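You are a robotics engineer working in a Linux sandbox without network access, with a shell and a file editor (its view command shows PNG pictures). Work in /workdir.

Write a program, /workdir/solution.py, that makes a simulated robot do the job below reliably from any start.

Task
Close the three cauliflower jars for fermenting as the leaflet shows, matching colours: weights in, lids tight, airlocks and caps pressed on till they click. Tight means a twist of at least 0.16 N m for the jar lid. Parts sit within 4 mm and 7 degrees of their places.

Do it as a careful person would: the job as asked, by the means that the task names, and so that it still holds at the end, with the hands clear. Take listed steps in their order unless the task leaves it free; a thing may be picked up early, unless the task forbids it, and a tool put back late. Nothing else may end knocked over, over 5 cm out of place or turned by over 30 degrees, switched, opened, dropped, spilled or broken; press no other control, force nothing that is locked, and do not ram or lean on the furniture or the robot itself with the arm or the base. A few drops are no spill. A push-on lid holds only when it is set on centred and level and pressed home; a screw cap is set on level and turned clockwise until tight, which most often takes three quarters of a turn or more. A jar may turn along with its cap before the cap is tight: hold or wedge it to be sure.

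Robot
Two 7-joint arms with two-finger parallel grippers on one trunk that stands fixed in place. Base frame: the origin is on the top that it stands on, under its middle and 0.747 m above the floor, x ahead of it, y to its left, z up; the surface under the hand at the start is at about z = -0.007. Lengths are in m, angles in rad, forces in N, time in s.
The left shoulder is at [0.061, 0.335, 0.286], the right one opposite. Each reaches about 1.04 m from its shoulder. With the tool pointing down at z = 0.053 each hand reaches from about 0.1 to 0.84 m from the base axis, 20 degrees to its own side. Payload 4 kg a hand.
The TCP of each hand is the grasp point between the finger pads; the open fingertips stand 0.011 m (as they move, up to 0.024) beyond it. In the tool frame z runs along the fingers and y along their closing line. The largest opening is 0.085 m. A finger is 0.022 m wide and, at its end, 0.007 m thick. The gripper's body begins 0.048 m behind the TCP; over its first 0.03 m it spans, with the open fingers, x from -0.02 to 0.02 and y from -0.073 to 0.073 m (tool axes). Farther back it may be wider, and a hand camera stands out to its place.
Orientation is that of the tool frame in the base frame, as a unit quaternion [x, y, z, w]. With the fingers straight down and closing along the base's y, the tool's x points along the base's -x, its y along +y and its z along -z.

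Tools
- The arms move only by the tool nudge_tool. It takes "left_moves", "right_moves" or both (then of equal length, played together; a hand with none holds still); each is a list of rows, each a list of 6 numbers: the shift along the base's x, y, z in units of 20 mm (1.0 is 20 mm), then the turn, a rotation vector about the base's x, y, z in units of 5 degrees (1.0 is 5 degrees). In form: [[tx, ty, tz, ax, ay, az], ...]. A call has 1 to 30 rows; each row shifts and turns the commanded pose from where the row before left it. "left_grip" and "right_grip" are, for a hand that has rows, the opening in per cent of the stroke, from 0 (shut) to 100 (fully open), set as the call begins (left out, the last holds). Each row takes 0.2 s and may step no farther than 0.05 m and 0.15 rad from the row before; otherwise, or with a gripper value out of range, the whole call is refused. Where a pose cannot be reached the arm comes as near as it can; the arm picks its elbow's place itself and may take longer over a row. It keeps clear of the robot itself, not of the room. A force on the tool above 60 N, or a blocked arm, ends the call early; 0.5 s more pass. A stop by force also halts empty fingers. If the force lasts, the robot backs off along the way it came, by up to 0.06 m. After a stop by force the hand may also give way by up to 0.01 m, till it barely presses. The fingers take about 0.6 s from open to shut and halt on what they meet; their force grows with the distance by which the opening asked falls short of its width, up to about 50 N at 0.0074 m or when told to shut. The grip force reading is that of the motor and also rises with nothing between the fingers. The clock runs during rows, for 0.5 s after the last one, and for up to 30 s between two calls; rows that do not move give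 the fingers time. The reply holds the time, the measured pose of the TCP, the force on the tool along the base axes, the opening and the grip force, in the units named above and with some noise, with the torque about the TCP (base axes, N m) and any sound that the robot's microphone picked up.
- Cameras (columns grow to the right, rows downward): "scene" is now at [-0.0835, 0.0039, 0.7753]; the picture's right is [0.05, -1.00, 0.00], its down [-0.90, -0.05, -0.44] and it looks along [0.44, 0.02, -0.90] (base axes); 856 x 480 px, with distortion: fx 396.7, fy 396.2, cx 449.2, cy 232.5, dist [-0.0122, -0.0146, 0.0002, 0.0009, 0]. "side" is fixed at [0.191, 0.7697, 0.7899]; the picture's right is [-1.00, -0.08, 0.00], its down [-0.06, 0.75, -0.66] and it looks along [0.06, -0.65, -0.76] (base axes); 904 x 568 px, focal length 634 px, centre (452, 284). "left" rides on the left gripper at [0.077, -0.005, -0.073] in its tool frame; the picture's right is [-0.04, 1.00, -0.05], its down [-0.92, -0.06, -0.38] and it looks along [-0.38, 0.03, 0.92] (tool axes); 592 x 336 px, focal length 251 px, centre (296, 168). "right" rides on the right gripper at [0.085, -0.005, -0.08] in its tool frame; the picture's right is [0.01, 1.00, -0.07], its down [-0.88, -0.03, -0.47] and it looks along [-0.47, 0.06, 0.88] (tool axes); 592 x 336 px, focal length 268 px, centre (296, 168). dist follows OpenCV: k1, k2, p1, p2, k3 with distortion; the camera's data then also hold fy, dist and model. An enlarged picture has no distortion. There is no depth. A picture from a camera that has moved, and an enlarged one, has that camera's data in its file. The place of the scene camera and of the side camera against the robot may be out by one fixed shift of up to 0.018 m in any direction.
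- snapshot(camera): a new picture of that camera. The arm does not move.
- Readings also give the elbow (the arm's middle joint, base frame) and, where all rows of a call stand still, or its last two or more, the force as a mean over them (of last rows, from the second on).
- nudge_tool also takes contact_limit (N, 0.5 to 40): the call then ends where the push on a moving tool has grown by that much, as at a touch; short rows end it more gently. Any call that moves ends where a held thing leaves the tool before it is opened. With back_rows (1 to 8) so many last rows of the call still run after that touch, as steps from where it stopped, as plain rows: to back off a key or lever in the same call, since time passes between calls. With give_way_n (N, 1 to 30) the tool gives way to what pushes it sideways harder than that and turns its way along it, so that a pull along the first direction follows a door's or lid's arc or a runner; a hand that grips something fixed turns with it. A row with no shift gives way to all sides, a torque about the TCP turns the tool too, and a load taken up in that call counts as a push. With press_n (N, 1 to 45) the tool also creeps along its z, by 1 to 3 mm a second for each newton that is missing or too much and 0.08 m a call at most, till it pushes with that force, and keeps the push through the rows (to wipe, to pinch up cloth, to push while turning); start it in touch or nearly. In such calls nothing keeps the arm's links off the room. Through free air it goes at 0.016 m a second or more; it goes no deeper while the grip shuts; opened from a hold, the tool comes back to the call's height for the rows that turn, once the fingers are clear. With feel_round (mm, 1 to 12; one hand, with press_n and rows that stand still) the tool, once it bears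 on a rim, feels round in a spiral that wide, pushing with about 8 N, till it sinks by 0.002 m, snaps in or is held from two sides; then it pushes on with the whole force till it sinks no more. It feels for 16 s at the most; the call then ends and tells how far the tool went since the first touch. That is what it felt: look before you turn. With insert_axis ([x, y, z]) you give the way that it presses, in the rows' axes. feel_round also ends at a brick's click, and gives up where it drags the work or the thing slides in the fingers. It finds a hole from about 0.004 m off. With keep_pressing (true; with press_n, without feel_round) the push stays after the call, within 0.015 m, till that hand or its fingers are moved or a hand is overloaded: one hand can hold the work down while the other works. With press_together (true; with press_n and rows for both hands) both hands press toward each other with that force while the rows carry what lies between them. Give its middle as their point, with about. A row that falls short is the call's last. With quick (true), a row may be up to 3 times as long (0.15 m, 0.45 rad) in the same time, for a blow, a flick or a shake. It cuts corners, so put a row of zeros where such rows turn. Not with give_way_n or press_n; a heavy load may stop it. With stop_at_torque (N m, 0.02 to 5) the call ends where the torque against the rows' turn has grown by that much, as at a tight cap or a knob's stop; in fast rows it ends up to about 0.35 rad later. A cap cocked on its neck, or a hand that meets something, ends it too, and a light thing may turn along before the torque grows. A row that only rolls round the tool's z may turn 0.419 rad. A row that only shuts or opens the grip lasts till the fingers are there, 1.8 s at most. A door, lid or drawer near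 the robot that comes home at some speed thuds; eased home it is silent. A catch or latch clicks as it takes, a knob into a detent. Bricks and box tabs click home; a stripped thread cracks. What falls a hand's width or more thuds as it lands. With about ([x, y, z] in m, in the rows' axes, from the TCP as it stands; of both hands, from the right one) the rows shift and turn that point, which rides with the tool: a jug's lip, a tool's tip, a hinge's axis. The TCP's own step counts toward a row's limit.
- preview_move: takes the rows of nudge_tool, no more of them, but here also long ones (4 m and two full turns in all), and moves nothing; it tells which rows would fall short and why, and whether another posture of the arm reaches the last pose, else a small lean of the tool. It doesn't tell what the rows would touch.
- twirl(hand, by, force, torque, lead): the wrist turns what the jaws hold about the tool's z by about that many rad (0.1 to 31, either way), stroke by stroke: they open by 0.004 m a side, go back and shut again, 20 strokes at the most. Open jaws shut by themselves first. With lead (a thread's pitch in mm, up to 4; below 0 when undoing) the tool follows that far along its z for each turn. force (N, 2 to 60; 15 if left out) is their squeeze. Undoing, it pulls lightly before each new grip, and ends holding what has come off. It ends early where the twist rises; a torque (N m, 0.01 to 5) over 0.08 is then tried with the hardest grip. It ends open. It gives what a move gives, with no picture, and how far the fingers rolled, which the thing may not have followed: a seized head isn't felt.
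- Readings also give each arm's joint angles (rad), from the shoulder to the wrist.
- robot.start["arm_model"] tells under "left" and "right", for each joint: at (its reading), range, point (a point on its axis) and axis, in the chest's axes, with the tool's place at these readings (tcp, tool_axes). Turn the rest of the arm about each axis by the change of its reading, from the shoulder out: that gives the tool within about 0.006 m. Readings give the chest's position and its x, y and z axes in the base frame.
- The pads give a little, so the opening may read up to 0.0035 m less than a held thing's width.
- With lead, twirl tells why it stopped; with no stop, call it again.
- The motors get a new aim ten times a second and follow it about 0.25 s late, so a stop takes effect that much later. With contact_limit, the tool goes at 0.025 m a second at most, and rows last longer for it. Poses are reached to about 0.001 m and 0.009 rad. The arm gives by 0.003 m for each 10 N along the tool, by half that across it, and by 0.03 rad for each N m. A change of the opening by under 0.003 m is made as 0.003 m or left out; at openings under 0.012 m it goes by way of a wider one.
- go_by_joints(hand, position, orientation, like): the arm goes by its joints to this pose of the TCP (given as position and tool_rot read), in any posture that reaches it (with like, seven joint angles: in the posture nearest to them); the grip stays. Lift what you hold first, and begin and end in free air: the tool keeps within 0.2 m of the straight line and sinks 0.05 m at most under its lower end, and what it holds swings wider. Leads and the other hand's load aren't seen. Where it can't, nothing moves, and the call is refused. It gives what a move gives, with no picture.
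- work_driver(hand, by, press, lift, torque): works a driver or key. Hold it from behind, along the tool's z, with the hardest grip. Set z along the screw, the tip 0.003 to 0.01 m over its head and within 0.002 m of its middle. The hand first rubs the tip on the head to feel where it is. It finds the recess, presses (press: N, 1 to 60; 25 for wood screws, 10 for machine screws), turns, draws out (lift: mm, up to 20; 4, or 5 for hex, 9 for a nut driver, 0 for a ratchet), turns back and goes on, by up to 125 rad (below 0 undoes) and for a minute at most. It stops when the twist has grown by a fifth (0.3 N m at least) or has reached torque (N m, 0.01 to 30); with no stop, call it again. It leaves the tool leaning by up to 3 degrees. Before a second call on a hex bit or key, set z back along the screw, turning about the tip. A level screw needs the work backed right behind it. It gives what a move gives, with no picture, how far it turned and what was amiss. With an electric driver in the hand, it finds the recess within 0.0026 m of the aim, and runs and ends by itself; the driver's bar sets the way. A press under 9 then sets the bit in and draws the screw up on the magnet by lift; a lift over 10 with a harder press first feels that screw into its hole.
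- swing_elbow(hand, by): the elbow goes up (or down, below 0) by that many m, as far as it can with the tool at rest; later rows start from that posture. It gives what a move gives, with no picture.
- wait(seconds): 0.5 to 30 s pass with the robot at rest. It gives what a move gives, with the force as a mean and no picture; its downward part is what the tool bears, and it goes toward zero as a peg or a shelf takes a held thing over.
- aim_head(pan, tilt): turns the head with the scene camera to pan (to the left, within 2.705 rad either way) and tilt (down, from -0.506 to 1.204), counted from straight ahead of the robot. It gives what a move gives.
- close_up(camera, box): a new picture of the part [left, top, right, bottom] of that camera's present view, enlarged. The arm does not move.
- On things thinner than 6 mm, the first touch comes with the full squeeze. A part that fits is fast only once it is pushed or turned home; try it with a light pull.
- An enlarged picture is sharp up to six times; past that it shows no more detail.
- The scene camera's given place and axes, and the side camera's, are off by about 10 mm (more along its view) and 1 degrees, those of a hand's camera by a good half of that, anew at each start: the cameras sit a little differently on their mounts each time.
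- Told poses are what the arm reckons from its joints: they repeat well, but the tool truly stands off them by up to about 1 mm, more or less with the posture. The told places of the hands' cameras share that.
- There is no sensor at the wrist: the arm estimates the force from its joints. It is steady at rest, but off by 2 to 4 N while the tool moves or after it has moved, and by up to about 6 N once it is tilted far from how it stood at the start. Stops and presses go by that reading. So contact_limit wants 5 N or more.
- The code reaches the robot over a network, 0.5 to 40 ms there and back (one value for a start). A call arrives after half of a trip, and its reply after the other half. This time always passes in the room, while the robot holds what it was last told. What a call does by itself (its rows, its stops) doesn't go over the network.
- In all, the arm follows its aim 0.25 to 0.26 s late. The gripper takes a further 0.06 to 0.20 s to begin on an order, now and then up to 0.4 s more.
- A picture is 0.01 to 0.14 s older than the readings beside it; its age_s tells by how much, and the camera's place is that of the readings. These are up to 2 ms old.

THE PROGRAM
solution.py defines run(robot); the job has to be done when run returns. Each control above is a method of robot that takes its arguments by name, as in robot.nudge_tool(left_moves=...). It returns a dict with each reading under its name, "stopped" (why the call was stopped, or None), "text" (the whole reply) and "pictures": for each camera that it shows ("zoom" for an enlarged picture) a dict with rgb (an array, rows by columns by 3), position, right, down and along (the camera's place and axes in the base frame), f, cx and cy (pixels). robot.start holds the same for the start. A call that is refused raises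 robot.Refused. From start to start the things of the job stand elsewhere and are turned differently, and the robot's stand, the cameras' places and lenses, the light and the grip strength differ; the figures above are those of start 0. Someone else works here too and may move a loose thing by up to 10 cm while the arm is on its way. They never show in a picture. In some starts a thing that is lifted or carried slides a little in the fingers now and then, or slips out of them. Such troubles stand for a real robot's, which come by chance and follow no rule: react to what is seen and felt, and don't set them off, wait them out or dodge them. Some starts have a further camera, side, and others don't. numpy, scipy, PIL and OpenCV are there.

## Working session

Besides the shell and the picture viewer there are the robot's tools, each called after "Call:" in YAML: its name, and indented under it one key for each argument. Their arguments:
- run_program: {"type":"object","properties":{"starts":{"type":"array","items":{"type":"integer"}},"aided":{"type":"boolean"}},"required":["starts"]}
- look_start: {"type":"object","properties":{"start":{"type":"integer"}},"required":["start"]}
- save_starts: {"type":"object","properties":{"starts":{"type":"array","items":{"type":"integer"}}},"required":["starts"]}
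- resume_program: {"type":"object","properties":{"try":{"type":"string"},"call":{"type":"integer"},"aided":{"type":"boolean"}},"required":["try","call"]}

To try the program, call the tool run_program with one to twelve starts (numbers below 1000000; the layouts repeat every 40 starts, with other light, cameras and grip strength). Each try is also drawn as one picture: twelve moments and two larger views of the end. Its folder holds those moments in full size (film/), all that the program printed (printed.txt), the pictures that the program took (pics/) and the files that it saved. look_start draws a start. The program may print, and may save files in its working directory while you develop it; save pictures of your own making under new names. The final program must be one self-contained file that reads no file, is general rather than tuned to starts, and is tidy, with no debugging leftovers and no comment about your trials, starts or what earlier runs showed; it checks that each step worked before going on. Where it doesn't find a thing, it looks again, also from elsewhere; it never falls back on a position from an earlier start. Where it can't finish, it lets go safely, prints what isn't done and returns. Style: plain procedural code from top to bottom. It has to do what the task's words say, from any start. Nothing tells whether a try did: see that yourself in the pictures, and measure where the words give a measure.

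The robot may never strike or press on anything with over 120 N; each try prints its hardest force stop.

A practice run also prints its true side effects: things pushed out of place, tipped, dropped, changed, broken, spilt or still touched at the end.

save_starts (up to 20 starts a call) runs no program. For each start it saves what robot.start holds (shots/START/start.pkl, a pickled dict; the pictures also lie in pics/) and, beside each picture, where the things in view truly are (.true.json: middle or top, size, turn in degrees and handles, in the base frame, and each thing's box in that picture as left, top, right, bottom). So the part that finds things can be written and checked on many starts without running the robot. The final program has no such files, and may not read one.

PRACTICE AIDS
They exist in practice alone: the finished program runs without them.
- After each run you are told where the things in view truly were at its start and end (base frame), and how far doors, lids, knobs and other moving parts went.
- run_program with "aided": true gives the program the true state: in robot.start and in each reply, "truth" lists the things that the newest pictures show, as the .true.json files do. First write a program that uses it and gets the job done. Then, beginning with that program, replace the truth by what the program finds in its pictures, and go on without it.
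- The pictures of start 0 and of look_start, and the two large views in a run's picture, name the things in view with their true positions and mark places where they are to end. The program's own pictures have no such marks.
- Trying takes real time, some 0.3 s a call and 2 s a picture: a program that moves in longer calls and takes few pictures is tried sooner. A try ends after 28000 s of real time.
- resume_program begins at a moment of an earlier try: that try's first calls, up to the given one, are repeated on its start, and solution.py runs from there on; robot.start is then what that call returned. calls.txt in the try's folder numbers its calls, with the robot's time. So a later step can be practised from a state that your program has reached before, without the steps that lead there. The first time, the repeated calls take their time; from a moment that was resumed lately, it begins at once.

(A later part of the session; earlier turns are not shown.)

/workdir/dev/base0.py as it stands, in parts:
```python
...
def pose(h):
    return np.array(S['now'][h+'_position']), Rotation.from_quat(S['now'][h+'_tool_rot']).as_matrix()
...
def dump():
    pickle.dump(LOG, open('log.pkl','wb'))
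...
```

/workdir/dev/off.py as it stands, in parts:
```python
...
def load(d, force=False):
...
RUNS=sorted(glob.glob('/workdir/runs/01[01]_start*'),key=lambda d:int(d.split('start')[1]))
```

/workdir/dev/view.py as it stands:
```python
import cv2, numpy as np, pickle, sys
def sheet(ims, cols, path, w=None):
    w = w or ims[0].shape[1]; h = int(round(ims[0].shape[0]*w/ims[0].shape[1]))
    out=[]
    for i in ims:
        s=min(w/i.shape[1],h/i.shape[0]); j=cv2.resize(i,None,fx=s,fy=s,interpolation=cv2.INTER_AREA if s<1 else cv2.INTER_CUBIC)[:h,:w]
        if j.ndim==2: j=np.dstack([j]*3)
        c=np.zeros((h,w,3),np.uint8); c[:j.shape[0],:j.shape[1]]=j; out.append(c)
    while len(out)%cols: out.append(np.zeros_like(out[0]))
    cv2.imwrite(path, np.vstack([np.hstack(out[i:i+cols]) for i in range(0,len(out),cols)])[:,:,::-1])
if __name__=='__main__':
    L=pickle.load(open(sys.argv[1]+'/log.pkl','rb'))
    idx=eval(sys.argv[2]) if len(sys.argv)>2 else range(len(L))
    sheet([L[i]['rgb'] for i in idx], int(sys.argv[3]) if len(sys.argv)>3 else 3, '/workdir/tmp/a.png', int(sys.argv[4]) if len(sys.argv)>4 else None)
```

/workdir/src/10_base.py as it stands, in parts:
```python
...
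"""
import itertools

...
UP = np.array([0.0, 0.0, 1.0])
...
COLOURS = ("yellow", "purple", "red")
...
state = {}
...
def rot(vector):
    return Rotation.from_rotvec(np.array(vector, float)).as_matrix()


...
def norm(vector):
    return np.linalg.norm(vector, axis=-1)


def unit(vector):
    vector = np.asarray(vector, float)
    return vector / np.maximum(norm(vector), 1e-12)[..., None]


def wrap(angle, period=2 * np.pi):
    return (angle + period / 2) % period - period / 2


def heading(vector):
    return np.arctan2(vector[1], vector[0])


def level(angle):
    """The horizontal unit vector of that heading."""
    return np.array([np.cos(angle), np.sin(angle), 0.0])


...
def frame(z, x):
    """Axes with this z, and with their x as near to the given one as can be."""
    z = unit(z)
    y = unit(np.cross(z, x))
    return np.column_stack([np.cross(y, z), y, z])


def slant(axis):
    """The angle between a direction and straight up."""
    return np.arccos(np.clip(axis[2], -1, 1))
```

View /workdir/tmp/a.png

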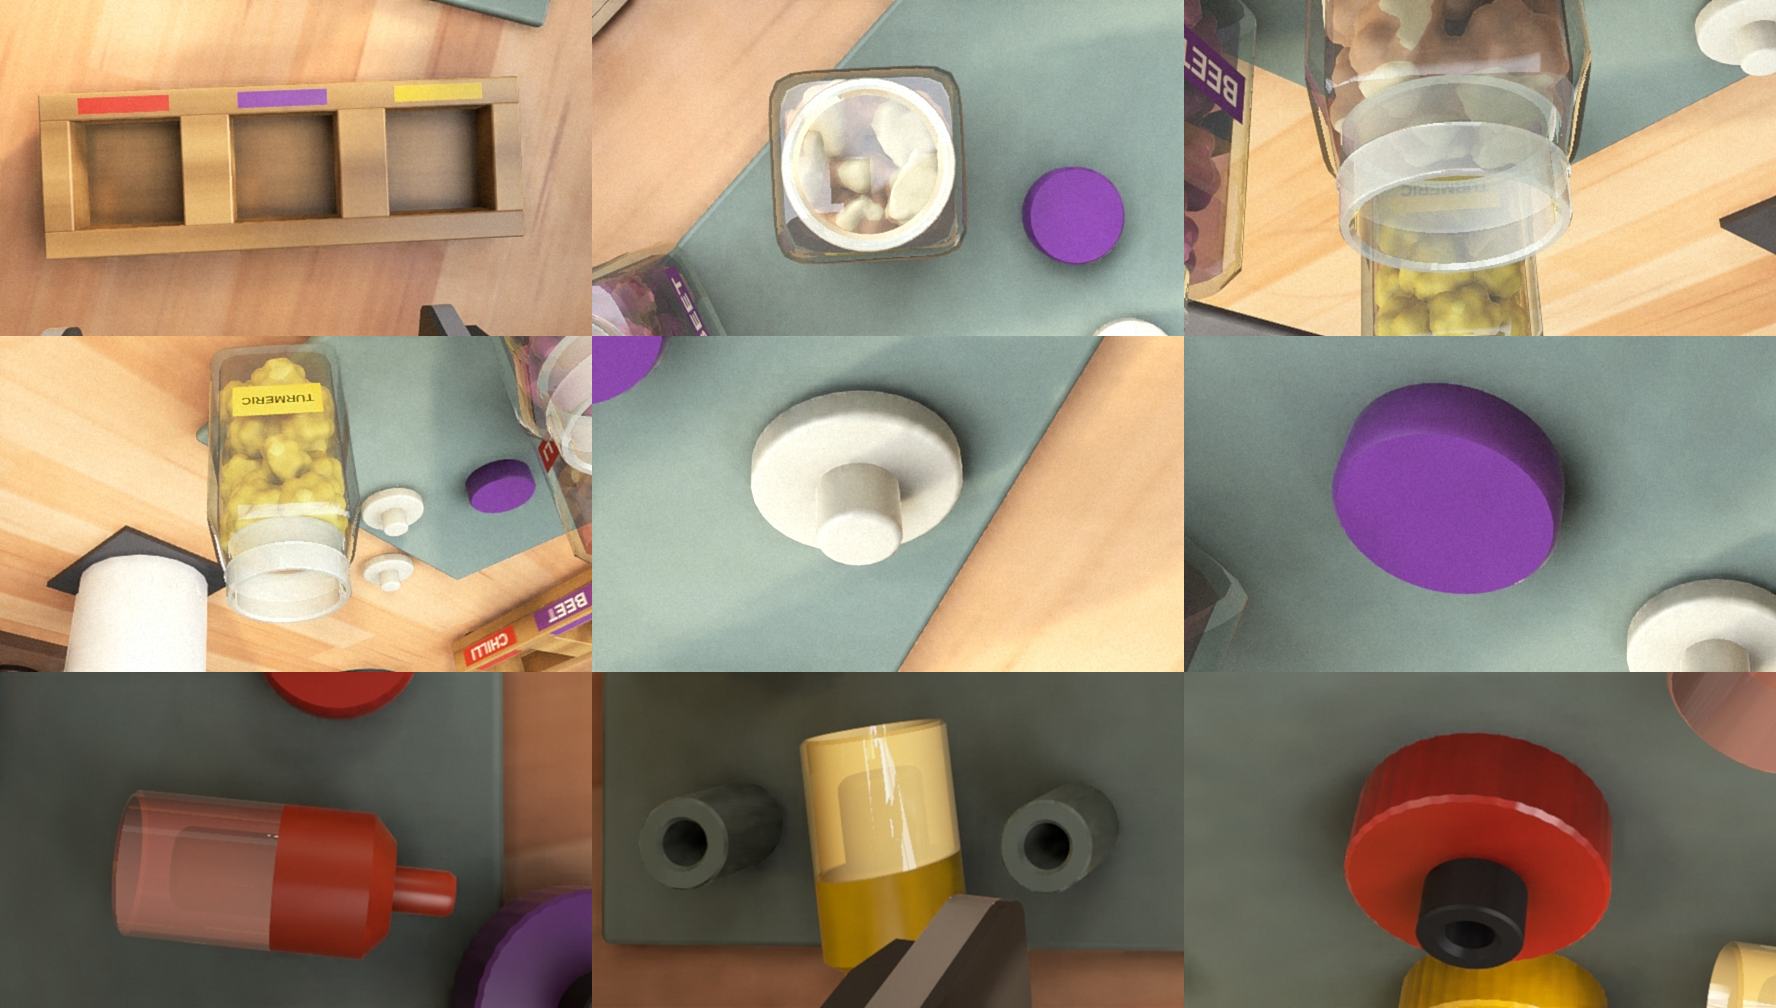

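```bash
cd /workdir; cat > src/20_shapes.py <<'EOF'


# ---------------------------------------------------------------- shapes

def prism(half_x, half_y, foot, top, x=0.0, y=0.0, corner=0.0):
    """An upright block: its middle, its half sizes and the radius of its upright edges."""
    return np.array([x, y, (foot + top) / 2]), np.array([half_x, half_y, (top - foot) / 2]), corner


def tube(radius, foot, top, x=0.0, y=0.0):
    return prism(radius, radius, foot, top, x, y, radius)


POCKETS = dict(zip(COLOURS, (-0.088, 0.0, 0.088)))

# The bodies of the things, each about the middle of its foot, and the flat marks on them.
BODIES = {
    "holder": [prism(0.13425, 0.04525, 0, 0.036)],
    "jar": [prism(0.029, 0.029, 0, 0.075, corner=0.008), tube(0.02325, 0.094, 0.11)],
    "weight": [tube(0.019, 0, 0.0075), tube(0.0075, 0.0075, 0.02)],
    "lid": [tube(0.0275, 0, 0.019), tube(0.011, 0.019, 0.031)],
    "airlock": [tube(0.00475, 0, 0.013), tube(0.0155, 0.018, 0.0375), tube(0.0155, 0.0375, 0.069)],
    "cap": [tube(0.019, 0, 0.013)],
    "stand": [tube(0.01, 0, 0.02)],
    "small board": [prism(0.1, 0.1275, 0, 0.008)],
    "large board": [prism(0.12, 0.1275, 0, 0.008)],
    "press": [prism(0.1325, 0.0875, 0, 0.03, corner=0.01)],
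}
MARKS = {
    "holder": [prism(0.0305, 0.0305, 0.036, 0.036, x) for x in POCKETS.values()]
              + [prism(0.025, 0.0045, 0.036, 0.036, x, -0.038) for x in POCKETS.values()],
    "jar": [tube(0.0203, 0.11, 0.11)],
    "airlock": [tube(0.011, 0.013, 0.013)],
    "stand": [tube(0.005, 0.02, 0.02)],
}
LABEL = np.array([[0.029, -0.02, 0.022], [0.029, 0.02, 0.022], [0.029, 0.02, 0.036], [0.029, -0.02, 0.036]])


def make_thing(kind, position, axes, colour=None):
    return {"kind": kind, "colour": colour, "pos": np.array(position, float), "axes": np.array(axes, float)}


def point_on(thing, height):
    """The point on a thing's axis at that height over its foot."""
    return thing["pos"] + height * thing["axes"][:, 2]


def length_of(kind):
    middle, half, _ = BODIES[kind][-1]
    return middle[2] + half[2]


def middle_of(thing):
    return point_on(thing, length_of(thing["kind"]) / 2)


def placed(prisms, position, axes):
    """Solids in the base frame: middle, axes, half sizes and corner radius."""
    return [(position + axes @ middle, axes, half, corner) for middle, half, corner in prisms]


def solids_of(things):
    return [solid for thing in things for solid in placed(BODIES[thing["kind"]], thing["pos"], thing["axes"])]


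def fingertip(width):
    """How far the fingertips stand beyond the TCP at that opening."""
    return np.sqrt(0.057 ** 2 - (width / 2 - 0.0052) ** 2) - 0.0324


def gripper_body(width):
    """The hand in its tool frame: fingers, linkage, palm, camera and wrist."""
    tip, half = fingertip(width), width / 2
    knuckle = min(half + 0.04, 0.075)
    body = [prism(0.02, max(knuckle, 0.06), -0.08, -0.048), tube(0.04, -0.2, -0.07),
            prism(0.017, 0.02, -0.115, -0.082, 0.082), prism(0.075, 0.046, -0.165, -0.082, 0.022, corner=0.03)]
    for side in (-1, 1):
        body += [prism(0.011, 0.0035, tip - 0.0375, tip, 0, side * (half + 0.0035)),
                 prism(0.011, 0.0065, tip - 0.04, tip - 0.006, 0, side * (half + 0.0065)),
                 prism(0.02, (knuckle - half) / 2, -0.05, tip - 0.04, 0, side * (knuckle + half) / 2)]
    return body


def distance_to(solids, points):
    """The distance of each point from the nearest solid; below 0 inside one."""
    nearest = np.full(points.shape[:-1], 1.0)
    for middle, axes, half, corner in solids:
        x, y, z = np.moveaxis(np.abs((points - middle) @ axes) - half + [corner, corner, 0], -1, 0)
        flat = np.hypot(np.maximum(x, 0), np.maximum(y, 0)) + np.minimum(np.maximum(x, y), 0) - corner
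        full = np.hypot(np.maximum(flat, 0), np.maximum(z, 0)) + np.minimum(np.maximum(flat, z), 0)
        nearest = np.minimum(nearest, full)
    return nearest


def hidden(points, eye, solids, grow):
    """Which points the solids, grown by that much, hide from the eye."""
    result = np.zeros(len(points), bool)
    centre = points.mean(0)
    spread, sight = norm(points - centre).max(), eye - centre
    for middle, axes, half, corner in solids:
        share = np.clip((middle - centre) @ sight / (sight @ sight), 0, 1)
        if norm(centre + share * sight - middle) > spread + norm(half) + grow:
            continue
        start, way = (points - middle) @ axes, (eye - points) @ axes + 1e-9
        ends = np.array([-half - grow - start, half + grow - start]) / way
        enter, leave = ends.min(0).max(1), ends.max(0).min(1)
        if corner >= half[0]:
            square = norm(way[:, :2]) ** 2
            nearest = -(start[:, :2] * way[:, :2]).sum(1) / square
            chord = np.sqrt(np.maximum(nearest ** 2 - (norm(start[:, :2]) ** 2 - (corner + grow) ** 2) / square, 0))
            enter, leave = np.maximum(enter, nearest - chord), np.minimum(leave, nearest + chord)
        result |= np.maximum(enter, 0) < np.minimum(leave, 0.9)
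    return result


def rim(middle, half, corner, inset=0.0):
    """The closed line round a prism at half its height."""
    angles = np.radians(np.arange(0.5, 361, 1.0))
    outward = np.column_stack([np.cos(angles), np.sin(angles), 0 * angles])
    return middle + np.sign(outward) * (half - corner) + outward * max(corner - inset, 1e-6)


def dots(line, step):
    """Evenly spaced rows of point and direction along a line."""
    run = np.r_[0, np.cumsum(norm(np.diff(line, axis=0)))]
    count = int(np.clip(run[-1] / step, 2, 60))
    stops = (np.arange(count) + 0.5) / count * run[-1]
    before, at, after = (np.column_stack([np.interp(stops + lag, run, column) for column in line.T])
                         for lag in (-3e-4, 0, 3e-4))
    return np.hstack([at, unit(after - before)])


@functools.cache
def fixed_edges(kind):
    """The edges of a kind of thing that are the same from wherever it is seen."""
    lines = [rim(*mark) for mark in MARKS.get(kind, [])]
    for middle, half, corner in BODIES[kind]:
        lines += [rim(middle, half, corner, BEVEL) + end * (half[2] - BEVEL) * UP for end in (-1, 1)]
    if kind == "jar":
        lines += [LABEL[[0, 1, 2, 3, 0]] @ rot(UP * k * np.pi / 2) for k in range(4)]
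    return np.vstack([dots(line, 0.003) for line in lines])


BEVEL = 0.0002


def edges(thing, eye, others=()):
    """Points and directions of the edges of a thing that the eye sees past the other solids."""
    rows = [fixed_edges(thing["kind"])]
    own_eye = (eye - thing["pos"]) @ thing["axes"]
    for middle, half, corner in BODIES[thing["kind"]]:
        line, sight = rim(middle, half, corner), middle - own_eye
        if norm(sight[:2]) > 2 * norm(half[:2]):
            bearings = wrap(heading((line - own_eye).T) - heading(sight))
            rows += [dots(line[k] + np.outer([-1, 1], half[2] * UP), 0.003 * norm(sight) / norm(sight[:2]))
                     for k in (bearings.argmin(), bearings.argmax())]
    rows = np.vstack(rows)
    points, directions = thing["pos"] + rows[:, :3] @ thing["axes"].T, rows[:, 3:] @ thing["axes"].T
    seen = ~hidden(points, eye, solids_of([thing]), -2 * BEVEL) & ~hidden(points, eye, others, 0.001)
    return points[seen], directions[seen]
EOF
sed -i 's/^import itertools/import functools\nimport itertools/' src/10_base.py
cat > src/30_view.py <<'EOF'


# ---------------------------------------------------------------- pictures

def make_view(picture, hand, tcp, tool, width):
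    """A picture of a hand camera with all that is needed to measure in it."""
    axes = np.column_stack([picture["right"], picture["down"], picture["along"]])
    # In these tones a change of colour counts for more than a shadow, in bright and dim light alike.
    tones = np.log(cv2.GaussianBlur(picture["rgb"].astype(np.float32), (0, 0), 0.8) + 25)
    tones -= 0.5 * tones.mean(2, keepdims=True)
    view = {"hand": hand, "rgb": picture["rgb"], "tones": tones, "f": picture["f"],
            "centre": np.array([picture["cx"], picture["cy"]]) - 0.5,
            "cover": placed(gripper_body(width), tcp, tool),
            "told": (np.array(picture["position"], float), Rotation.from_matrix(axes).as_matrix())}
    correct(view)
    return view


def correct(view):
    origin, axes = view["told"]
    mount = state["mount"][view["hand"]]
    view["o"], view["R"] = origin + axes @ mount[:3], axes @ rot(mount[3:])


def project(view, points):
    local = (points - view["o"]) @ view["R"]
    return local[..., :2] / np.maximum(local[..., 2:], 1e-3) * view["f"] + view["centre"]


def inside(view, pixels, margin=2):
    height, width = view["rgb"].shape[:2]
    return np.all((pixels >= margin) & (pixels <= [width - 1 - margin, height - 1 - margin]), axis=-1)


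def sample(image, pixels):
    """The image's values at these pixels, which come as rows by columns by 2."""
    return cv2.remap(image, pixels.astype(np.float32), None, cv2.INTER_LINEAR, borderMode=cv2.BORDER_REPLICATE)
EOF
cat >> dev/off.py <<'EOF'
def draw(v,things,others=(),scale=1,crop=None,size=None):
    im=v['rgb']; off=np.zeros(2)
    if crop is not None:
        c=project(v,np.array(crop)); h=size*v['f']/((np.array(crop)-v['o'])@v['R'][:,2])/2; scale=150/h; off=c-h
        im=cv2.warpAffine(im,np.array([[scale,0,-off[0]*scale],[0,scale,-off[1]*scale]]),(300,300),flags=cv2.INTER_CUBIC)
    else: im=cv2.warpAffine(im,np.array([[scale,0,0],[0,scale,0.]]),(int(im.shape[1]*scale),int(im.shape[0]*scale)),flags=cv2.INTER_CUBIC)
    for t in things:
        P,_=edges(t,v['o'],list(others)+v['cover'])
        for q in (project(v,P)-off)*scale:
            if np.abs(q).max()<1e4: cv2.circle(im,(int(q[0]*8),int(q[1]*8)),7,(0,255,255),-1,cv2.LINE_AA,3)
    return im
def kind_of(t):
    n=t['name']
    return 'holder' if 'holder' in n else 'lid' if 'lid' in n else 'cap' if 'cap' in n else 'weight' if 'weight' in n else 'airlock' if n=='airlock' else 'jar' if 'jar' in n else n
EOF
cat > dev/t2.py <<'EOF'
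exec(open('/workdir/dev/off.py').read())
ims=[]
for d,idx in (('runs/010_start0',[0,4]),('runs/006_start1',None),('runs/008_start1',None)):
    L=pickle.load(open(d+'/log.pkl','rb'))
    print(d,[(i,p['cam'],p['tag']) for i,p in enumerate(L)][:14] if idx is None else '')
for d in RUNS[:3]:
  V,cloud,T=load(d)
  for v in (V[0],V[4]):
    u,w=np.meshgrid(np.arange(0,592,2),np.arange(0,336,2)); r=np.dstack([(u-v['centre'][0])/v['f'],(w-v['centre'][1])/v['f'],np.ones_like(u)]).reshape(-1,3)
    h=hidden(v['o']+0.4*r@v['R'].T,v['o'],v['cover'],0.001).reshape(u.shape)
    im=v['rgb'].copy(); im[::2,::2][h]=(0,255,255); ims.append(im)
sheet(ims,3,'/workdir/tmp/a.png')
EOF
sleep 45; cat tmp/cal.log; python3 dev/t2.py
```

```text
runs/010_start0 
runs/006_start1 [(0, 'left', ''), (1, 'left', ''), (2, 'left', ''), (3, 'left', ''), (4, 'left', ''), (5, 'left', ''), (6, 'left', ''), (7, 'left', ''), (8, 'left', ''), (9, 'left', ''), (10, 'left', '')]
runs/008_start1 [(0, 'right', ''), (1, 'right', ''), (2, 'right', ''), (3, 'right', ''), (4, 'left', ''), (5, 'right', ''), (6, 'scene', ''), (7, 'right', ''), (8, 'right', ''), (9, 'left', ''), (10, 'left', ''), (11, 'left', ''), (12, 'right', ''), (13, 'left', '')]
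```

View /workdir/tmp/a.png

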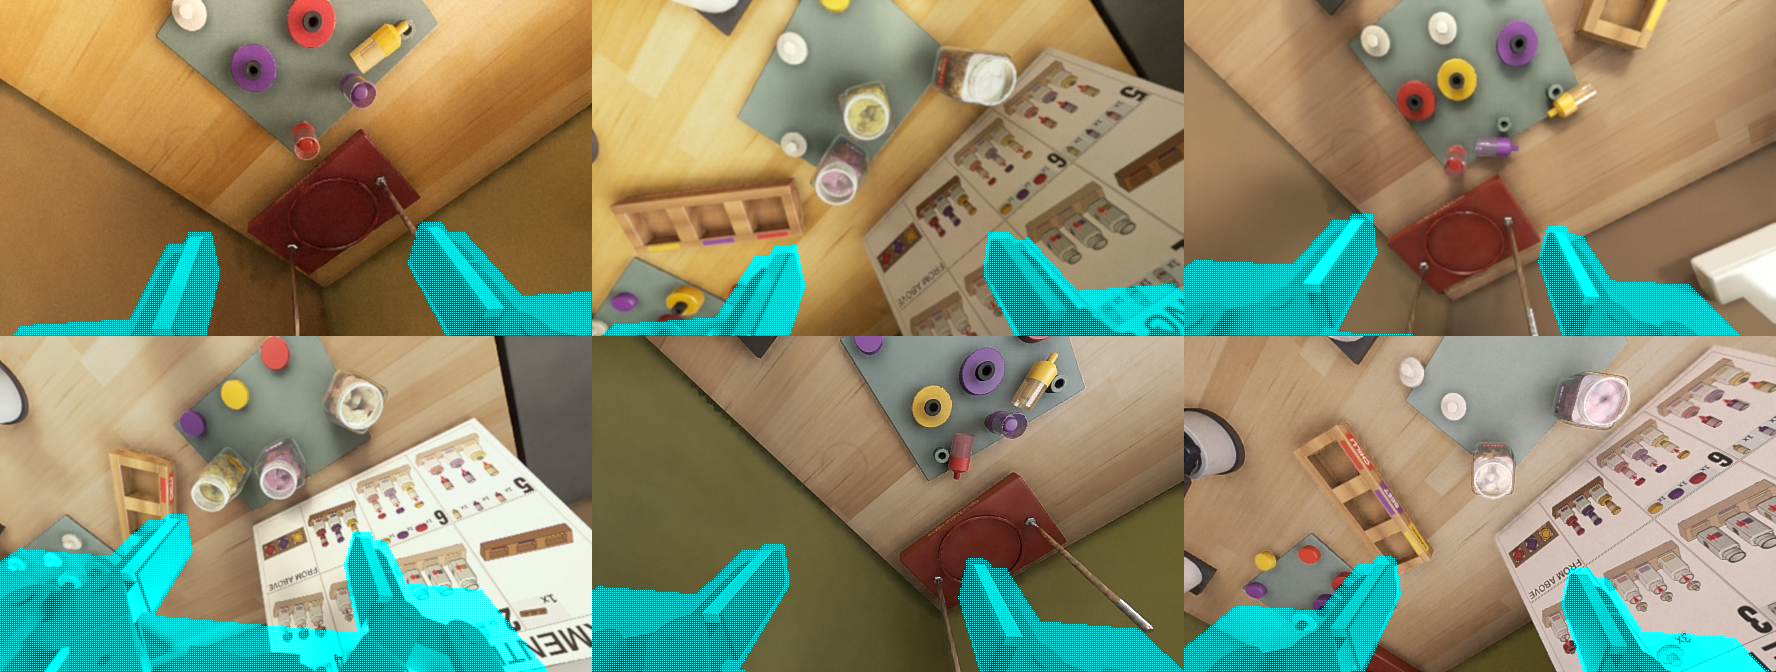

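```bash
cd /workdir; cat > src/34_fit.py <<'EOF'


# ---------------------------------------------------------------- fitting a thing to the pictures

FAINT = 0.022  # the change of tone from pixel to pixel at which an edge counts half


def edge_field(tones):
    """For each pixel, how clear an edge it is on (0 to 1), at twice the angle of the edge's normal."""
    across, down = (cv2.Sobel(tones, cv2.CV_32F, k, 1 - k, scale=1 / 8) for k in (1, 0))
    aa, dd, ad = (cv2.transform(a * b, np.ones((1, 3))) for a, b in ((across, across), (down, down), (across, down)))
    return cv2.merge([aa - dd, 2 * ad]) / (aa + dd + FAINT ** 2)[..., None]


def sightings(thing, views, others):
    """Each view that shows enough of the thing, with the edges that it shows."""
    found = []
    for view in views:
        if inside(view, project(view, middle_of(thing)), -80):
            points, directions = edges(thing, view["o"], others + view["cover"])
            shown = inside(view, project(view, points), 4)
            if shown.sum() >= 15:
                found.append((view, points[shown], directions[shown]))
    return found


def agreement(view, points, directions):
    """How well the view's edges run along these lines, from -1 to 1 for each point."""
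    if "field" not in view:
        view["field"] = edge_field(view["tones"])
    pixels = project(view, points)
    x, y = np.moveaxis(unit(project(view, points + 1e-4 * directions) - pixels), -1, 0)
    field = sample(view["field"], pixels)
    return (field[..., 0] * (y * y - x * x) - field[..., 1] * 2 * x * y) * inside(view, pixels)


def match(thing, views, others):
    """The share of the thing's edges that the views confirm."""
    marks = [agreement(view, points[None], directions)[0] for view, points, directions in sightings(thing, views, others)]
    return float(np.concatenate(marks).mean()) if marks else 0.0


def shifted(thing, pivot, change):
    turn = rot(change[3:])
    return {**thing, "pos": pivot + change[:3] + turn @ (thing["pos"] - pivot), "axes": turn @ thing["axes"]}


def slack(shift, turn, axes=np.eye(3)):
    """How far a pose may be out along and about these axes, as a matrix of six changes of pose."""
    return np.kron(np.eye(2), axes) * np.r_[np.ones(3) * shift, np.ones(3) * turn]


def search(thing, views, others, pivot, spread, rounds=4):
    """Try many poses within the spread round the pivot, closing in on the one that matches best."""
    dice = np.random.default_rng(0)
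    best = np.zeros(6)
    for width in 0.55 ** np.arange(rounds):
        trials = best + width * np.vstack([np.zeros(6), dice.normal(size=(300, 6))])
        changes = trials @ spread.T
        turns = np.swapaxes(rot(changes[:, 3:]) @ rot(changes[0, 3:]).T, 1, 2)
        marks, count = -0.002 * norm(trials) ** 2, []
        for view, points, directions in sightings(shifted(thing, pivot, changes[0]), views, others):
            pick = dice.permutation(len(points))[:400 // min(len(views), 6)]
            moved = (points[pick] - pivot - changes[0, :3]) @ turns + pivot + changes[:, None, :3]
            count.append(agreement(view, moved, directions[pick] @ turns))
        if count:
            best = trials[np.argmax(marks + np.hstack(count).mean(1))]
    return shifted(thing, pivot, spread @ best)


def refine(thing, views, others, spread, reach=0.003):
    """Draw the thing's edges onto the nearest edges in the views."""
    start, pivot, change = thing, middle_of(thing), np.zeros(6)
    steps = np.arange(-8, 9)
    for reach in reach * np.array([1, 1, 0.6, 0.4, 0.3]):
        rows, misses = [np.eye(6)], [-change]
        for view, points, directions in sightings(thing, views, others):
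            pixels = project(view, points)
            along = unit(project(view, points + 1e-4 * directions) - pixels)
            normal = along[:, ::-1] * [1, -1]
            scale = view["f"] / ((pivot - view["o"]) @ view["R"][:, 2])
            span = max(reach * scale, 1.2)
            pace = max(span / 4, 0.6)
            line = pixels[:, None] + pace * steps[:, None] * normal[:, None]
            tones = sum(sample(view["tones"], line + side * along[:, None]) for side in (-1, 0, 1)) / 3
            slope = norm(tones[:, 2:] - tones[:, :-2]) / (2 * min(pace, 1.2))
            before, at, after = slope[:, :-2], slope[:, 1:-1], slope[:, 2:]
            offset = pace * (steps[2:-2] + 0.5 * (after - before) / np.maximum(2 * at - before - after, 1e-9))
            worth = ((at >= before) & (at > after)) * at ** 2 / (at ** 2 + FAINT ** 2) * np.exp(-(offset / span) ** 2)
            pick = np.arange(len(points)), worth.argmax(1)
            weight = np.sqrt(worth[pick]) / max(1.5, 0.001 * scale)
            arm = points - pivot - (spread @ change)[:3]
            moves = [project(view, points + 1e-3 * (column[:3] + np.cross(column[3:], arm))) for column in spread.T]
            rows.append(((np.array(moves) - pixels) * normal).sum(2).T * 1e3 * weight[:, None])
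            misses.append(np.clip(offset[pick], -99, 99) * weight)
        change = change + np.linalg.lstsq(np.vstack(rows), np.concatenate(misses), rcond=None)[0]
        thing = shifted(start, pivot, spread @ change)
    return {**thing, "match": match(thing, views, others)}
EOF
cat > src/36_find.py <<'EOF'


# ---------------------------------------------------------------- finding the things

CELL = 0.002  # the plan of the table: the size of a cell, the first cell, the count of cells
CORNER, CELLS = np.array([0.06, -0.7]), (350, 700)


def plan_edges(views, height):
    """The edge field of the level plane at that height; only edges in that plane add up over the views."""
    total, count = np.zeros(CELLS + (2,), np.float32), np.full(CELLS, 0.7, np.float32)
    for view in views:
        if "clear" not in view:
            rows, columns = view["rgb"].shape[:2]
            grid = (np.dstack(np.meshgrid(np.arange(0, columns, 4), np.arange(0, rows, 4))) + 2 - view["centre"]) / view["f"]
            rays = np.dstack([grid, np.ones(grid.shape[:2])]) @ view["R"].T
            free = ~hidden(view["o"] + 0.3 * rays.reshape(-1, 3), view["o"], view["cover"], 0.002)
            steep = np.clip(-4 * unit(rays)[..., 2] - 2.4, 0, 1)
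            view["clear"] = cv2.resize((free.reshape(steep.shape) * steep).astype(np.float32), (columns, rows))
        lens = np.array([[view["f"], 0, view["centre"][0]], [0, view["f"], view["centre"][1]], [0, 0, 1]])
        low = np.clip((view["o"][:2] - 0.45 - CORNER) / CELL, 0, np.array(CELLS) - 8).astype(int)
        high = np.clip((view["o"][:2] + 0.45 - CORNER) / CELL, low + 8, CELLS).astype(int)
        first = np.r_[CORNER + low * CELL, height] - view["o"]
        warp = lens @ view["R"].T @ np.column_stack([[0, CELL, 0], [CELL, 0, 0], first])
        tones, weight = (cv2.warpPerspective(image, warp, (high - low)[::-1], borderMode=border,
                                             flags=cv2.INTER_LINEAR | cv2.WARP_INVERSE_MAP)
                         for image, border in ((view["tones"], cv2.BORDER_REPLICATE), (view["clear"], 0)))
        window = np.s_[low[0]:high[0], low[1]:high[1]]
        total[window] += edge_field(tones) * weight[..., None]
        count[window] += weight
    return np.pad(np.moveaxis(total, 2, 0) / count, ((0, 0), (100, 100), (100, 100)))


def sweep(kind, poses, views, planes, count):
    """Slide the thing over the plan in each pose (height of its middle, axes); give its best places."""
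    best, which, things = np.full(CELLS, -1, np.float32), np.zeros(CELLS, int), []
    for height, axes in poses:
        thing = make_thing(kind, height * UP - axes[:, 2] * length_of(kind) / 2, axes)
        points, directions = edges(thing, 5 * UP)
        pick = np.flatnonzero(np.abs(directions[:, 2]) < 0.7)
        pick = pick[::1 + len(pick) // 120]
        marks = np.zeros(CELLS, np.float32)
        for point, (x, y) in zip(points[pick], unit(directions[pick, :2]).tolist()):
            layer = round(point[2] / 0.004)
            if layer not in planes:
                planes[layer] = plan_edges(views, layer * 0.004)
            row, column = np.round(point[:2] / CELL).astype(int) + 100
            for field, share in zip(planes[layer], (x * x - y * y, -2 * x * y)):
                cv2.scaleAdd(field[row:row + CELLS[0], column:column + CELLS[1]], share / len(pick), marks, marks)
        which[marks > best] = len(things)
        best = np.maximum(best, marks)
        things.append(thing)
    peaks = np.argwhere(best == cv2.dilate(best, np.ones((11, 11))))
    peaks = peaks[np.argsort(-best[tuple(peaks.T)])[:count]]
    return [{**shifted(things[which[tuple(peak)]], 0, np.r_[CORNER + CELL * peak, np.zeros(4)]), "sweep": best[tuple(peak)]} for peak in peaks]
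EOF
cat > dev/t3.py <<'EOF'
exec(open('/workdir/dev/off.py').read())
def near(t,T):
    c=[(norm(np.array(x['centre'])-middle_of(t)),x) for x in T if kind_of(x)==t['kind']]
    return min(c,key=lambda a:a[0]) if c else (1,None)
for d in RUNS[:int(sys.argv[1])]:
    V,cloud,T=load(d); planes={}
    t0=time.time()
    c=sweep('holder',[(z,rot(UP*a)) for z in (0.008,0.016) for a in np.radians(np.arange(0,180,2))],V,planes,3)
    t1=time.time()
    opts=[refine(shifted(c[0],c[0]['pos'],np.r_[0,0,0,0,0,a]),V,[],slack(0.01,[0,0,0.1]),0.004) for a in (0,np.pi)]
    h=max(opts,key=lambda t:t['match']); x=near(h,T)[1]
    print(d[-8:],'holder',[round(float(k['sweep']),2) for k in c],[round(o['match'],2) for o in opts],(middle_of(h)-x['centre'])*1000,round(np.degrees(wrap(heading(h['axes'][:,0])-np.radians(x['yaw']))),1),round(t1-t0,1),round(time.time()-t1,1))
    z=h['pos'][2]
    for kind in ('lid','cap','weight','jar','airlock'):
        t0=time.time()
        L=length_of(kind)
        poses=[(z+b+L/2,np.eye(3)) for b in (0,0.008)]
        if kind=='jar': poses=[(z+b+L/2,rot(UP*a)) for b in (0,0.008) for a in np.radians(np.arange(0,90,10))]
        if kind=='airlock': poses=[(z+0.015+L/2,np.eye(3))]+[(z+b+0.0155,frame(level(a),UP)) for b in (0,0.008) for a in np.radians(np.arange(0,360,10))]
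        c=sweep(kind,poses,V,planes,8)
        print('   ',kind,' '.join('%.2f%s'%(k['sweep'],'*' if near(k,T)[0]<0.012 else '') for k in c),round(time.time()-t0,1))
EOF
python3 dev/t3.py 4
```

```text
0_start0 holder [0.71, 0.48, 0.45] [0.81, 0.64] [ 0.3146  0.857  -1.2106] 0.2 2.0 0.3
    lid 0.75* 0.72* 0.71* 0.39 0.37 0.37 0.35 0.34 0.2
    cap 0.77* 0.75 0.74* 0.72* 0.72 0.68 0.48 0.42 0.1
    weight 0.68* 0.64* 0.60 0.58* 0.56 0.55 0.37 0.33 0.1
    jar 0.48* 0.47* 0.36* 0.25 0.22 0.21 0.21 0.20 0.8
    airlock 0.53* 0.46* 0.38 0.34 0.33 0.33 0.33 0.31 0.7
1_start1 holder [0.78, 0.51, 0.49] [0.84, 0.7] [-0.2028 -0.1    -1.6253] 0.3 1.8 0.3
    lid 0.79* 0.77* 0.70* 0.37 0.36 0.35 0.35 0.33 0.2
    cap 0.75* 0.75* 0.69* 0.68 0.62 0.58 0.55 0.53 0.1
    weight 0.64* 0.62* 0.56* 0.56 0.56 0.52 0.44 0.41 0.0
    jar 0.50* 0.48* 0.44* 0.27 0.26 0.25 0.24 0.24 0.7
    airlock 0.54* 0.47 0.43 0.37 0.36 0.34 0.34 0.33 0.7
0_start2 holder [0.74, 0.49, 0.48] [0.84, 0.68] [ 0.2755 -0.9804  0.1861] 0.4 1.7 0.3
    lid 0.78* 0.77* 0.72* 0.44 0.40 0.39 0.37 0.33 0.3
    cap 0.79* 0.72* 0.70 0.65* 0.61 0.56 0.52 0.47 0.1
    weight 0.66* 0.61* 0.60* 0.60 0.56 0.54 0.40 0.34 0.1
    jar 0.40* 0.37* 0.32 0.31* 0.25 0.24 0.22 0.21 0.6
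    airlock 0.41* 0.39 0.37 0.34 0.33 0.33 0.33 0.32 0.5
1_start3 holder [0.63, 0.41, 0.38] [0.68, 0.84] [ 1.1286 -0.3043 -0.3576] -0.4 1.9 0.3
    lid 0.79* 0.76* 0.74* 0.41 0.37 0.35 0.35 0.34 0.3
    cap 0.80* 0.74* 0.72 0.71 0.70* 0.68 0.55 0.49 0.1
    weight 0.67* 0.66* 0.64* 0.59 0.56 0.54 0.40 0.39 0.1
    jar 0.49* 0.46* 0.42* 0.32 0.31 0.28 0.25 0.24 0.5
    airlock 0.57* 0.41 0.37 0.35 0.34 0.33 0.32 0.32 0.5
```

```bash
cd /workdir; cat >> src/34_fit.py <<'EOF'


# Where the things show their colour: the radius and height of a ring of spots.
PAINT = {"weight": (0.013, 0.007), "lid": (0.021, 0.019), "airlock": (0.008, 0.027), "cap": (0.011, 0.008), "jar": (0.015, 0.045)}


def colour_at(spots, views, others):
    """The hue (rad) and the saturation that the views show at these points."""
    shades = [np.zeros((0, 3))]
    for view in views:
        pixels = project(view, spots)
        shown = inside(view, pixels) & ~hidden(spots, view["o"], others + view["cover"], 0.001)
        shades.append(sample(view["rgb"], pixels[None])[0][shown] + 1.0)
    shades = np.vstack(shades)
    if not len(shades):
        return 0.0, 0.0
    shade = np.median(shades / shades.max(1, keepdims=True), axis=0)
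    hue, saturation, _ = cv2.cvtColor(shade.astype(np.float32)[None, None], cv2.COLOR_RGB2HSV)[0, 0]
    return hue, saturation


def spots_on(thing):
    radius, height = PAINT[thing["kind"]]
    ring = [radius * level(angle) + height * UP for angle in np.arange(12) * np.pi / 6]
    return thing["pos"] + ring @ thing["axes"].T
EOF
cat > dev/t4.py <<'EOF'
exec(open('/workdir/dev/off.py').read())
def near(t,T):
    c=[(norm(np.array(x['centre'])-middle_of(t)),x) for x in T if kind_of(x)==t['kind']]
    return min(c,key=lambda a:a[0]) if c else (1,None)
R=[]
for d in RUNS[int(sys.argv[1])::2]:
    V,cloud,T=load(d); planes={}
    z=[t for t in T if 'holder' in t['name']][0]['foot_top_z'][0]
    got=[]
    for kind in ('lid','jar','cap','weight','airlock'):
        L=length_of(kind)
        poses=[(z+b+L/2,np.eye(3)) for b in (0,0.008)]
        if kind=='jar': poses=[(z+b+L/2,rot(UP*a)) for b in (0,0.008) for a in np.radians(np.arange(0,90,10))]
        if kind=='airlock': poses=[(z+0.015+L/2,np.eye(3))]+[(z+b+0.0155,frame(level(a),UP)) for b in (0,0.008) for a in np.radians(np.arange(0,360,10))]
        c=sweep(kind,poses,V,planes,14 if kind=='airlock' else 7)
        O=solids_of(got)
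        for k in c:
            if distance_to(O,middle_of(k))<0.005: continue
            t0=time.time()
            if kind=='jar': ks=[search(k,V,O,point_on(k,0.1),slack(0.002,[0.1,0.1,0.2]),5)]
            elif kind=='airlock' and k['axes'][2,2]<0.5: ks=[search(shifted(k,middle_of(k),np.r_[0,0,0,0,0,a]),V,O,middle_of(k),slack([0.003,0.002,0.008],[0.1,0.1,0],k['axes'])) for a in (0,np.pi)]
            else: ks=[k]
            f=max([refine(q,V,O,slack(0.005,0.15)) for q in ks],key=lambda q:q['match'])
            e,x=near(f,T)
            R.append((d,f,e,x,colour_at(spots_on(f),V,O),time.time()-t0))
            if e<0.01: got.append(f)
pickle.dump(R,open('tmp/t4_%s.pkl'%sys.argv[1],'wb'))
EOF
export OMP_NUM_THREADS=1 OPENBLAS_NUM_THREADS=1; time (python3 dev/t4.py 0 & python3 dev/t4.py 1; wait)
cat > dev/t5.py <<'EOF'
exec(open('/workdir/dev/off.py').read())
R=pickle.load(open('tmp/t4_0.pkl','rb'))+pickle.load(open('tmp/t4_1.pkl','rb'))
np.set_printoptions(precision=2)
for kind in ('lid','jar','cap','weight','airlock'):
    G=[r for r in R if r[1]['kind']==kind and r[2]<0.006]; B=[r for r in R if r[1]['kind']==kind and r[2]>=0.006]
    E=np.array([middle_of(r[1])-r[3]['centre'] for r in G])*1000
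    print(kind,len(G),'time',round(np.mean([r[5] for r in G]),2),'err',E.mean(0),E.std(0),np.abs(E).max(0),'tilt err',np.sort([abs(np.degrees(slant(r[1]['axes'][:,2]))-r[3]['tilt']) for r in G])[[len(G)//2,-5,-2,-1]])
    print('  good',np.sort([r[1]['match'] for r in G])[[0,1,2,3,len(G)//2,-1]],'bad',np.sort([r[1]['match'] for r in B])[-8:], 'bad vivid',np.sort([r[1]['match'] for r in B if r[4][1]>0.5])[-5:])
    H=np.array([r[4] for r in G]); H[:,0]=(H[:,0]+180)%360-180
    for lo,hi in ((-180,-25),(-25,25),(25,180)):
        h=H[(H[:,0]>=lo)&(H[:,0]<hi)]
        if len(h): print('   n',len(h),'hue/sat',h.min(0),h.max(0))
    if kind=='jar': print('  yaw',np.sort([abs(wrap(np.degrees(heading(r[1]['axes'][:,0]))-r[3]['yaw'],90)) for r in G])[-12:])
EOF
python3 dev/t5.py
```

```text
lid 60 time 0.11 err [ 0.02 -0.06 -0.56] [0.6  0.53 0.85] [1.49 1.3  2.34] tilt err [2.41 4.61 5.16 5.69]
  good [0.77 0.8  0.82 0.82 0.87 0.92] bad [0.36 0.37 0.39 0.39 0.41 0.41 0.43 0.46] bad vivid [0.34 0.34 0.35 0.35 0.36]
   n 20 hue/sat [-84.05   0.4 ] [-44.62   0.57]
   n 20 hue/sat [0.54 0.66] [12.74  0.86]
   n 20 hue/sat [38.76  0.63] [53.43  0.97]
jar 56 time 0.35 err [-0.01  1.15  1.32] [1.2  1.58 1.24] [3.04 4.9  5.31] tilt err [1.88 4.1  5.58 5.93]
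  good [0.42 0.44 0.44 0.45 0.53 0.65] bad [0.28 0.29 0.29 0.29 0.38 0.39 0.43 0.45] bad vivid [0.26 0.27 0.27 0.28 0.29]
   n 4 hue/sat [-45.95   0.16] [-26.67   0.21]
   n 19 hue/sat [-23.45   0.08] [24.83  0.35]
   n 33 hue/sat [25.03  0.08] [61.93  0.47]
  yaw [2.07 2.23 2.26 2.65 2.74 2.94 3.29 3.92 4.22 4.36 4.44 9.71]
cap 60 time 0.08 err [ 0.15  0.19 -0.81] [0.63 0.76 0.82] [1.71 1.97 2.92] tilt err [ 3.18  7.82 10.44 10.89]
  good [0.74 0.74 0.79 0.8  0.88 0.94] bad [0.83 0.83 0.83 0.83 0.84 0.85 0.87 0.9 ] bad vivid []
   n 20 hue/sat [-84.86   0.36] [-33.91   0.56]
   n 20 hue/sat [-5.63  0.58] [12.77  0.84]
   n 20 hue/sat [39.75  0.49] [59.64  0.93]
weight 60 time 0.1 err [0.33 0.15 0.21] [0.73 0.82 0.63] [2.33 2.83 1.6 ] tilt err [ 2.3   4.65  8.44 15.56]
  good [0.32 0.56 0.61 0.62 0.74 0.83] bad [0.09 0.3  0.32 0.38] bad vivid []
   n 3 hue/sat [-81.09   0.03] [-50.08   0.04]
   n 9 hue/sat [0. 0.] [24.88  0.19]
   n 48 hue/sat [26.24  0.02] [134.11   0.25]
airlock 19 time 0.4 err [ 0.11 -0.22 -0.43] [0.67 0.65 0.86] [1.36 1.17 2.02] tilt err [1.39 2.   2.9  3.11]
  good [0.44 0.44 0.45 0.46 0.56 0.69] bad [0.33 0.34 0.35 0.36 0.36 0.37 0.37 0.38] bad vivid [0.29 0.3  0.31 0.35 0.36]
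   n 3 hue/sat [-75.6    0.21] [-30.63   0.54]
   n 12 hue/sat [-0.74  0.53] [11.89  0.85]
   n 4 hue/sat [37.72  0.75] [43.86  0.91]
real	2m7.923s
user	4m11.368s
sys	0m1.313s
```

```bash
cd /workdir; cat > dev/t6.py <<'EOF'
exec(open('/workdir/dev/off.py').read())
ims=[]
for d in RUNS[1:5]:
    V,cloud,T=load(d); planes={}
    z=[t for t in T if 'holder' in t['name']][0]['foot_top_z'][0]
    poses=[(z+b+0.0155,frame(level(a),UP)) for b in (0,0.008) for a in np.radians(np.arange(0,360,10))]
    c=sweep('airlock',poses,V,planes,14)
    F=planes[round((z+0.0235)/0.004)][:,100:-100,100:-100]
    im=cv2.cvtColor(np.dstack([(np.degrees(np.arctan2(F[1],F[0]))%360),np.ones(CELLS),np.hypot(*F)]).astype(np.float32),cv2.COLOR_HSV2RGB)
    im=cv2.resize((im*255).astype(np.uint8),None,fx=3,fy=3)
    for i,k in enumerate(c):
        P,_=edges(k,k['pos']+5*UP)
        for p in (P[:,:2]-CORNER)/CELL*3+1: im[int(p[0])%1050,int(p[1])%2100]=255
        cv2.putText(im,'%d'%(k['sweep']*100),(int(p[1]),int(p[0])),0,0.5,(255,255,255))
    ims.append(im[100:800,300:1200])
sheet(ims,2,'/workdir/tmp/a.png')
EOF
python3 dev/t6.py
```

```text
(no output)
```

View /workdir/tmp/a.png

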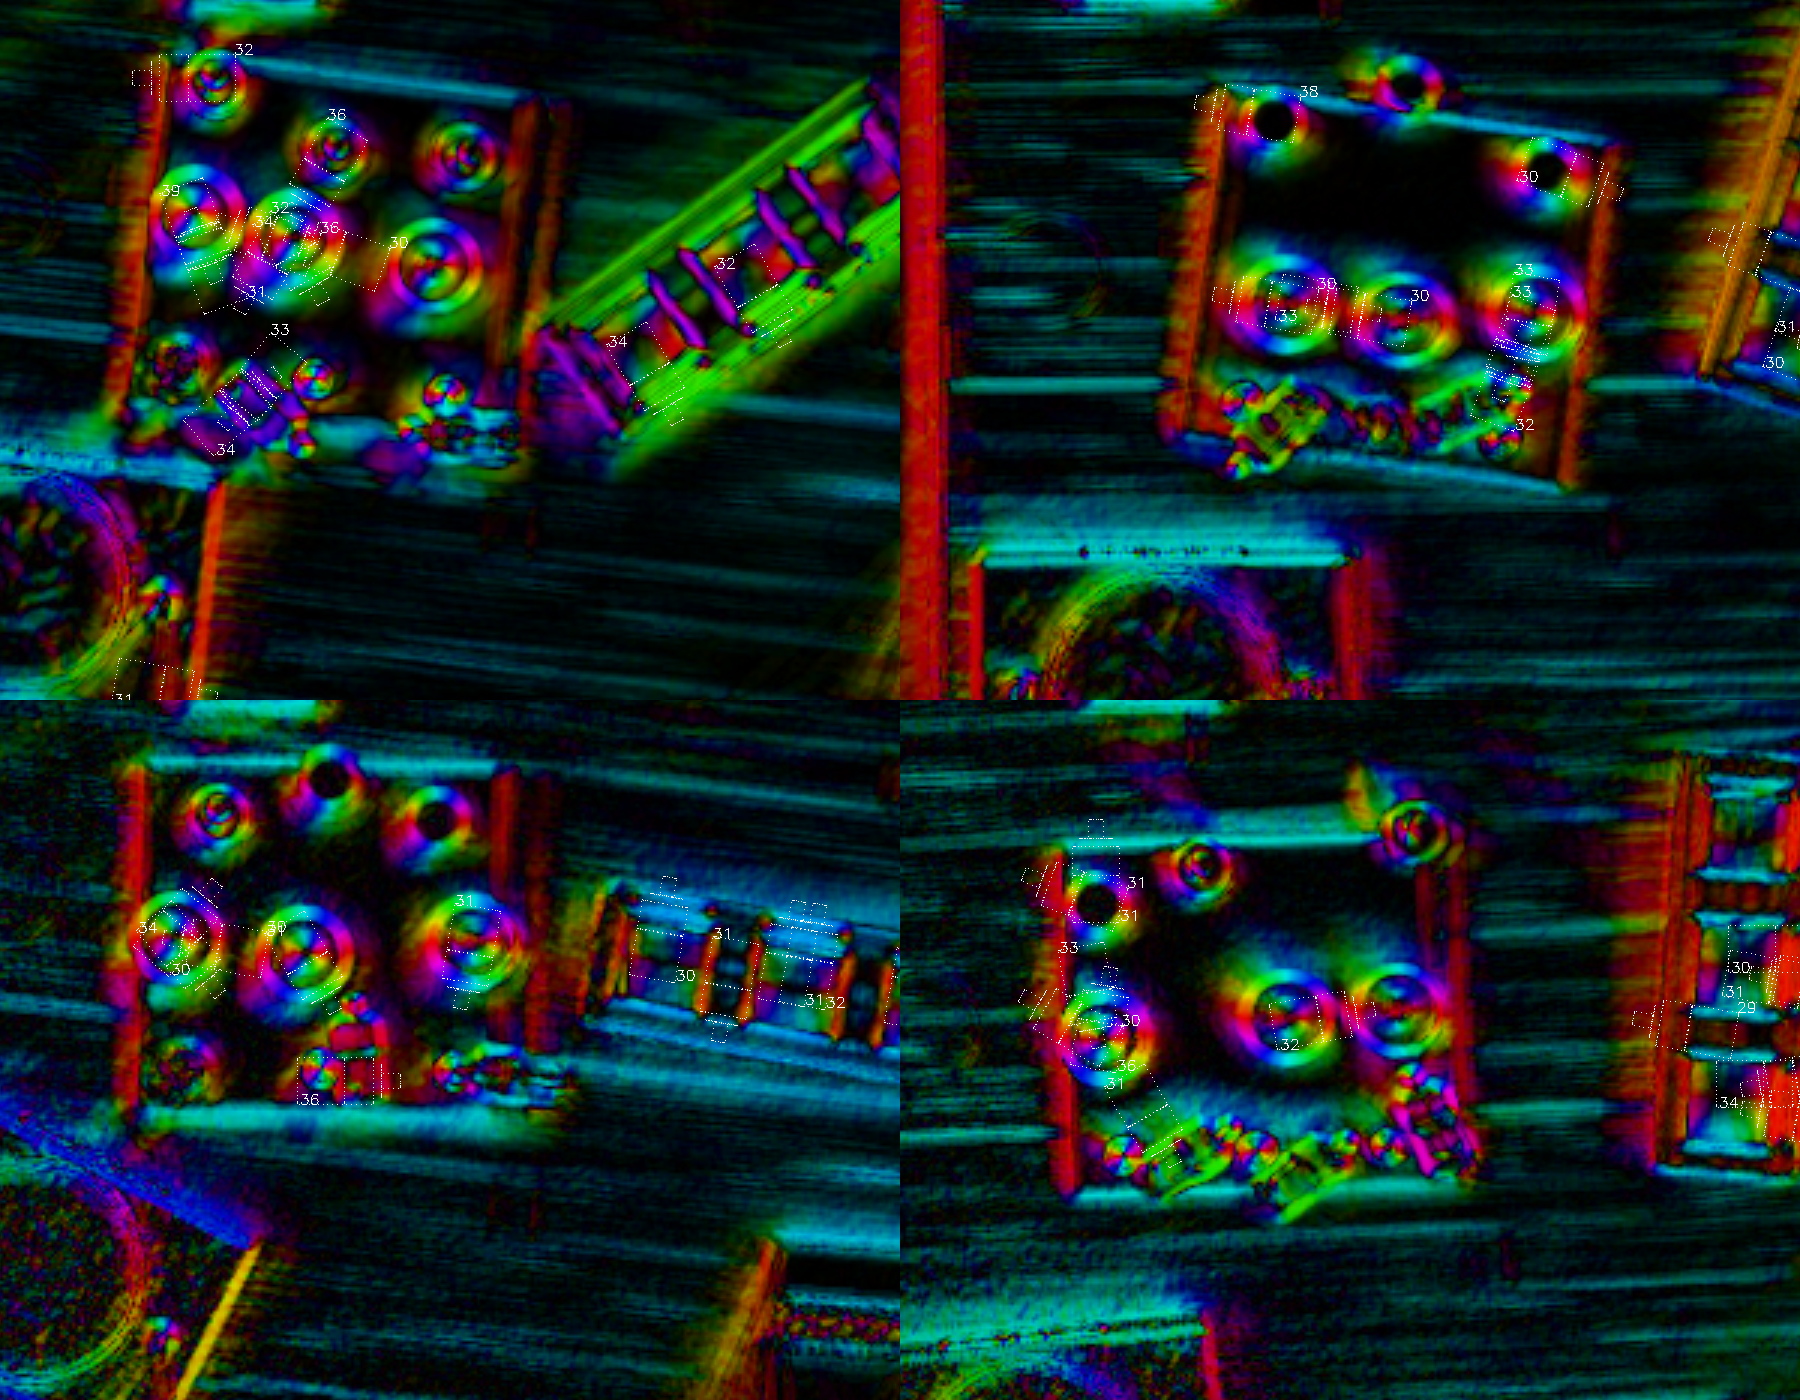

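```bash
cd /workdir; cat > dev/t7.py <<'EOF'
exec(open('/workdir/dev/off.py').read())
V,cloud,T=load('runs/004_start5')
V2,_,T2=load('runs/010_start5')
for v in V: correct(v)
ims=[]
def tt(x): 
    return make_thing(kind_of(x),np.array(x['centre'])-UP*length_of(kind_of(x))/2,rot(UP*np.radians(x['yaw'])))
J=[tt(x) for x in T2 if kind_of(x)=='jar']
print([ (x['centre'],x['tilt']) for x in T2 if kind_of(x)=='jar'])
for i in (9,10,11,12): ims.append(draw(V[i],J,scale=1.6))
sheet(ims,2,'/workdir/tmp/a.png')
EOF
python3 dev/t7.py
```

```text
[([0.271, 0.403, 0.059], 0), ([0.402, 0.403, 0.059], 0), ([0.382, 0.295, 0.059], 0)]
```

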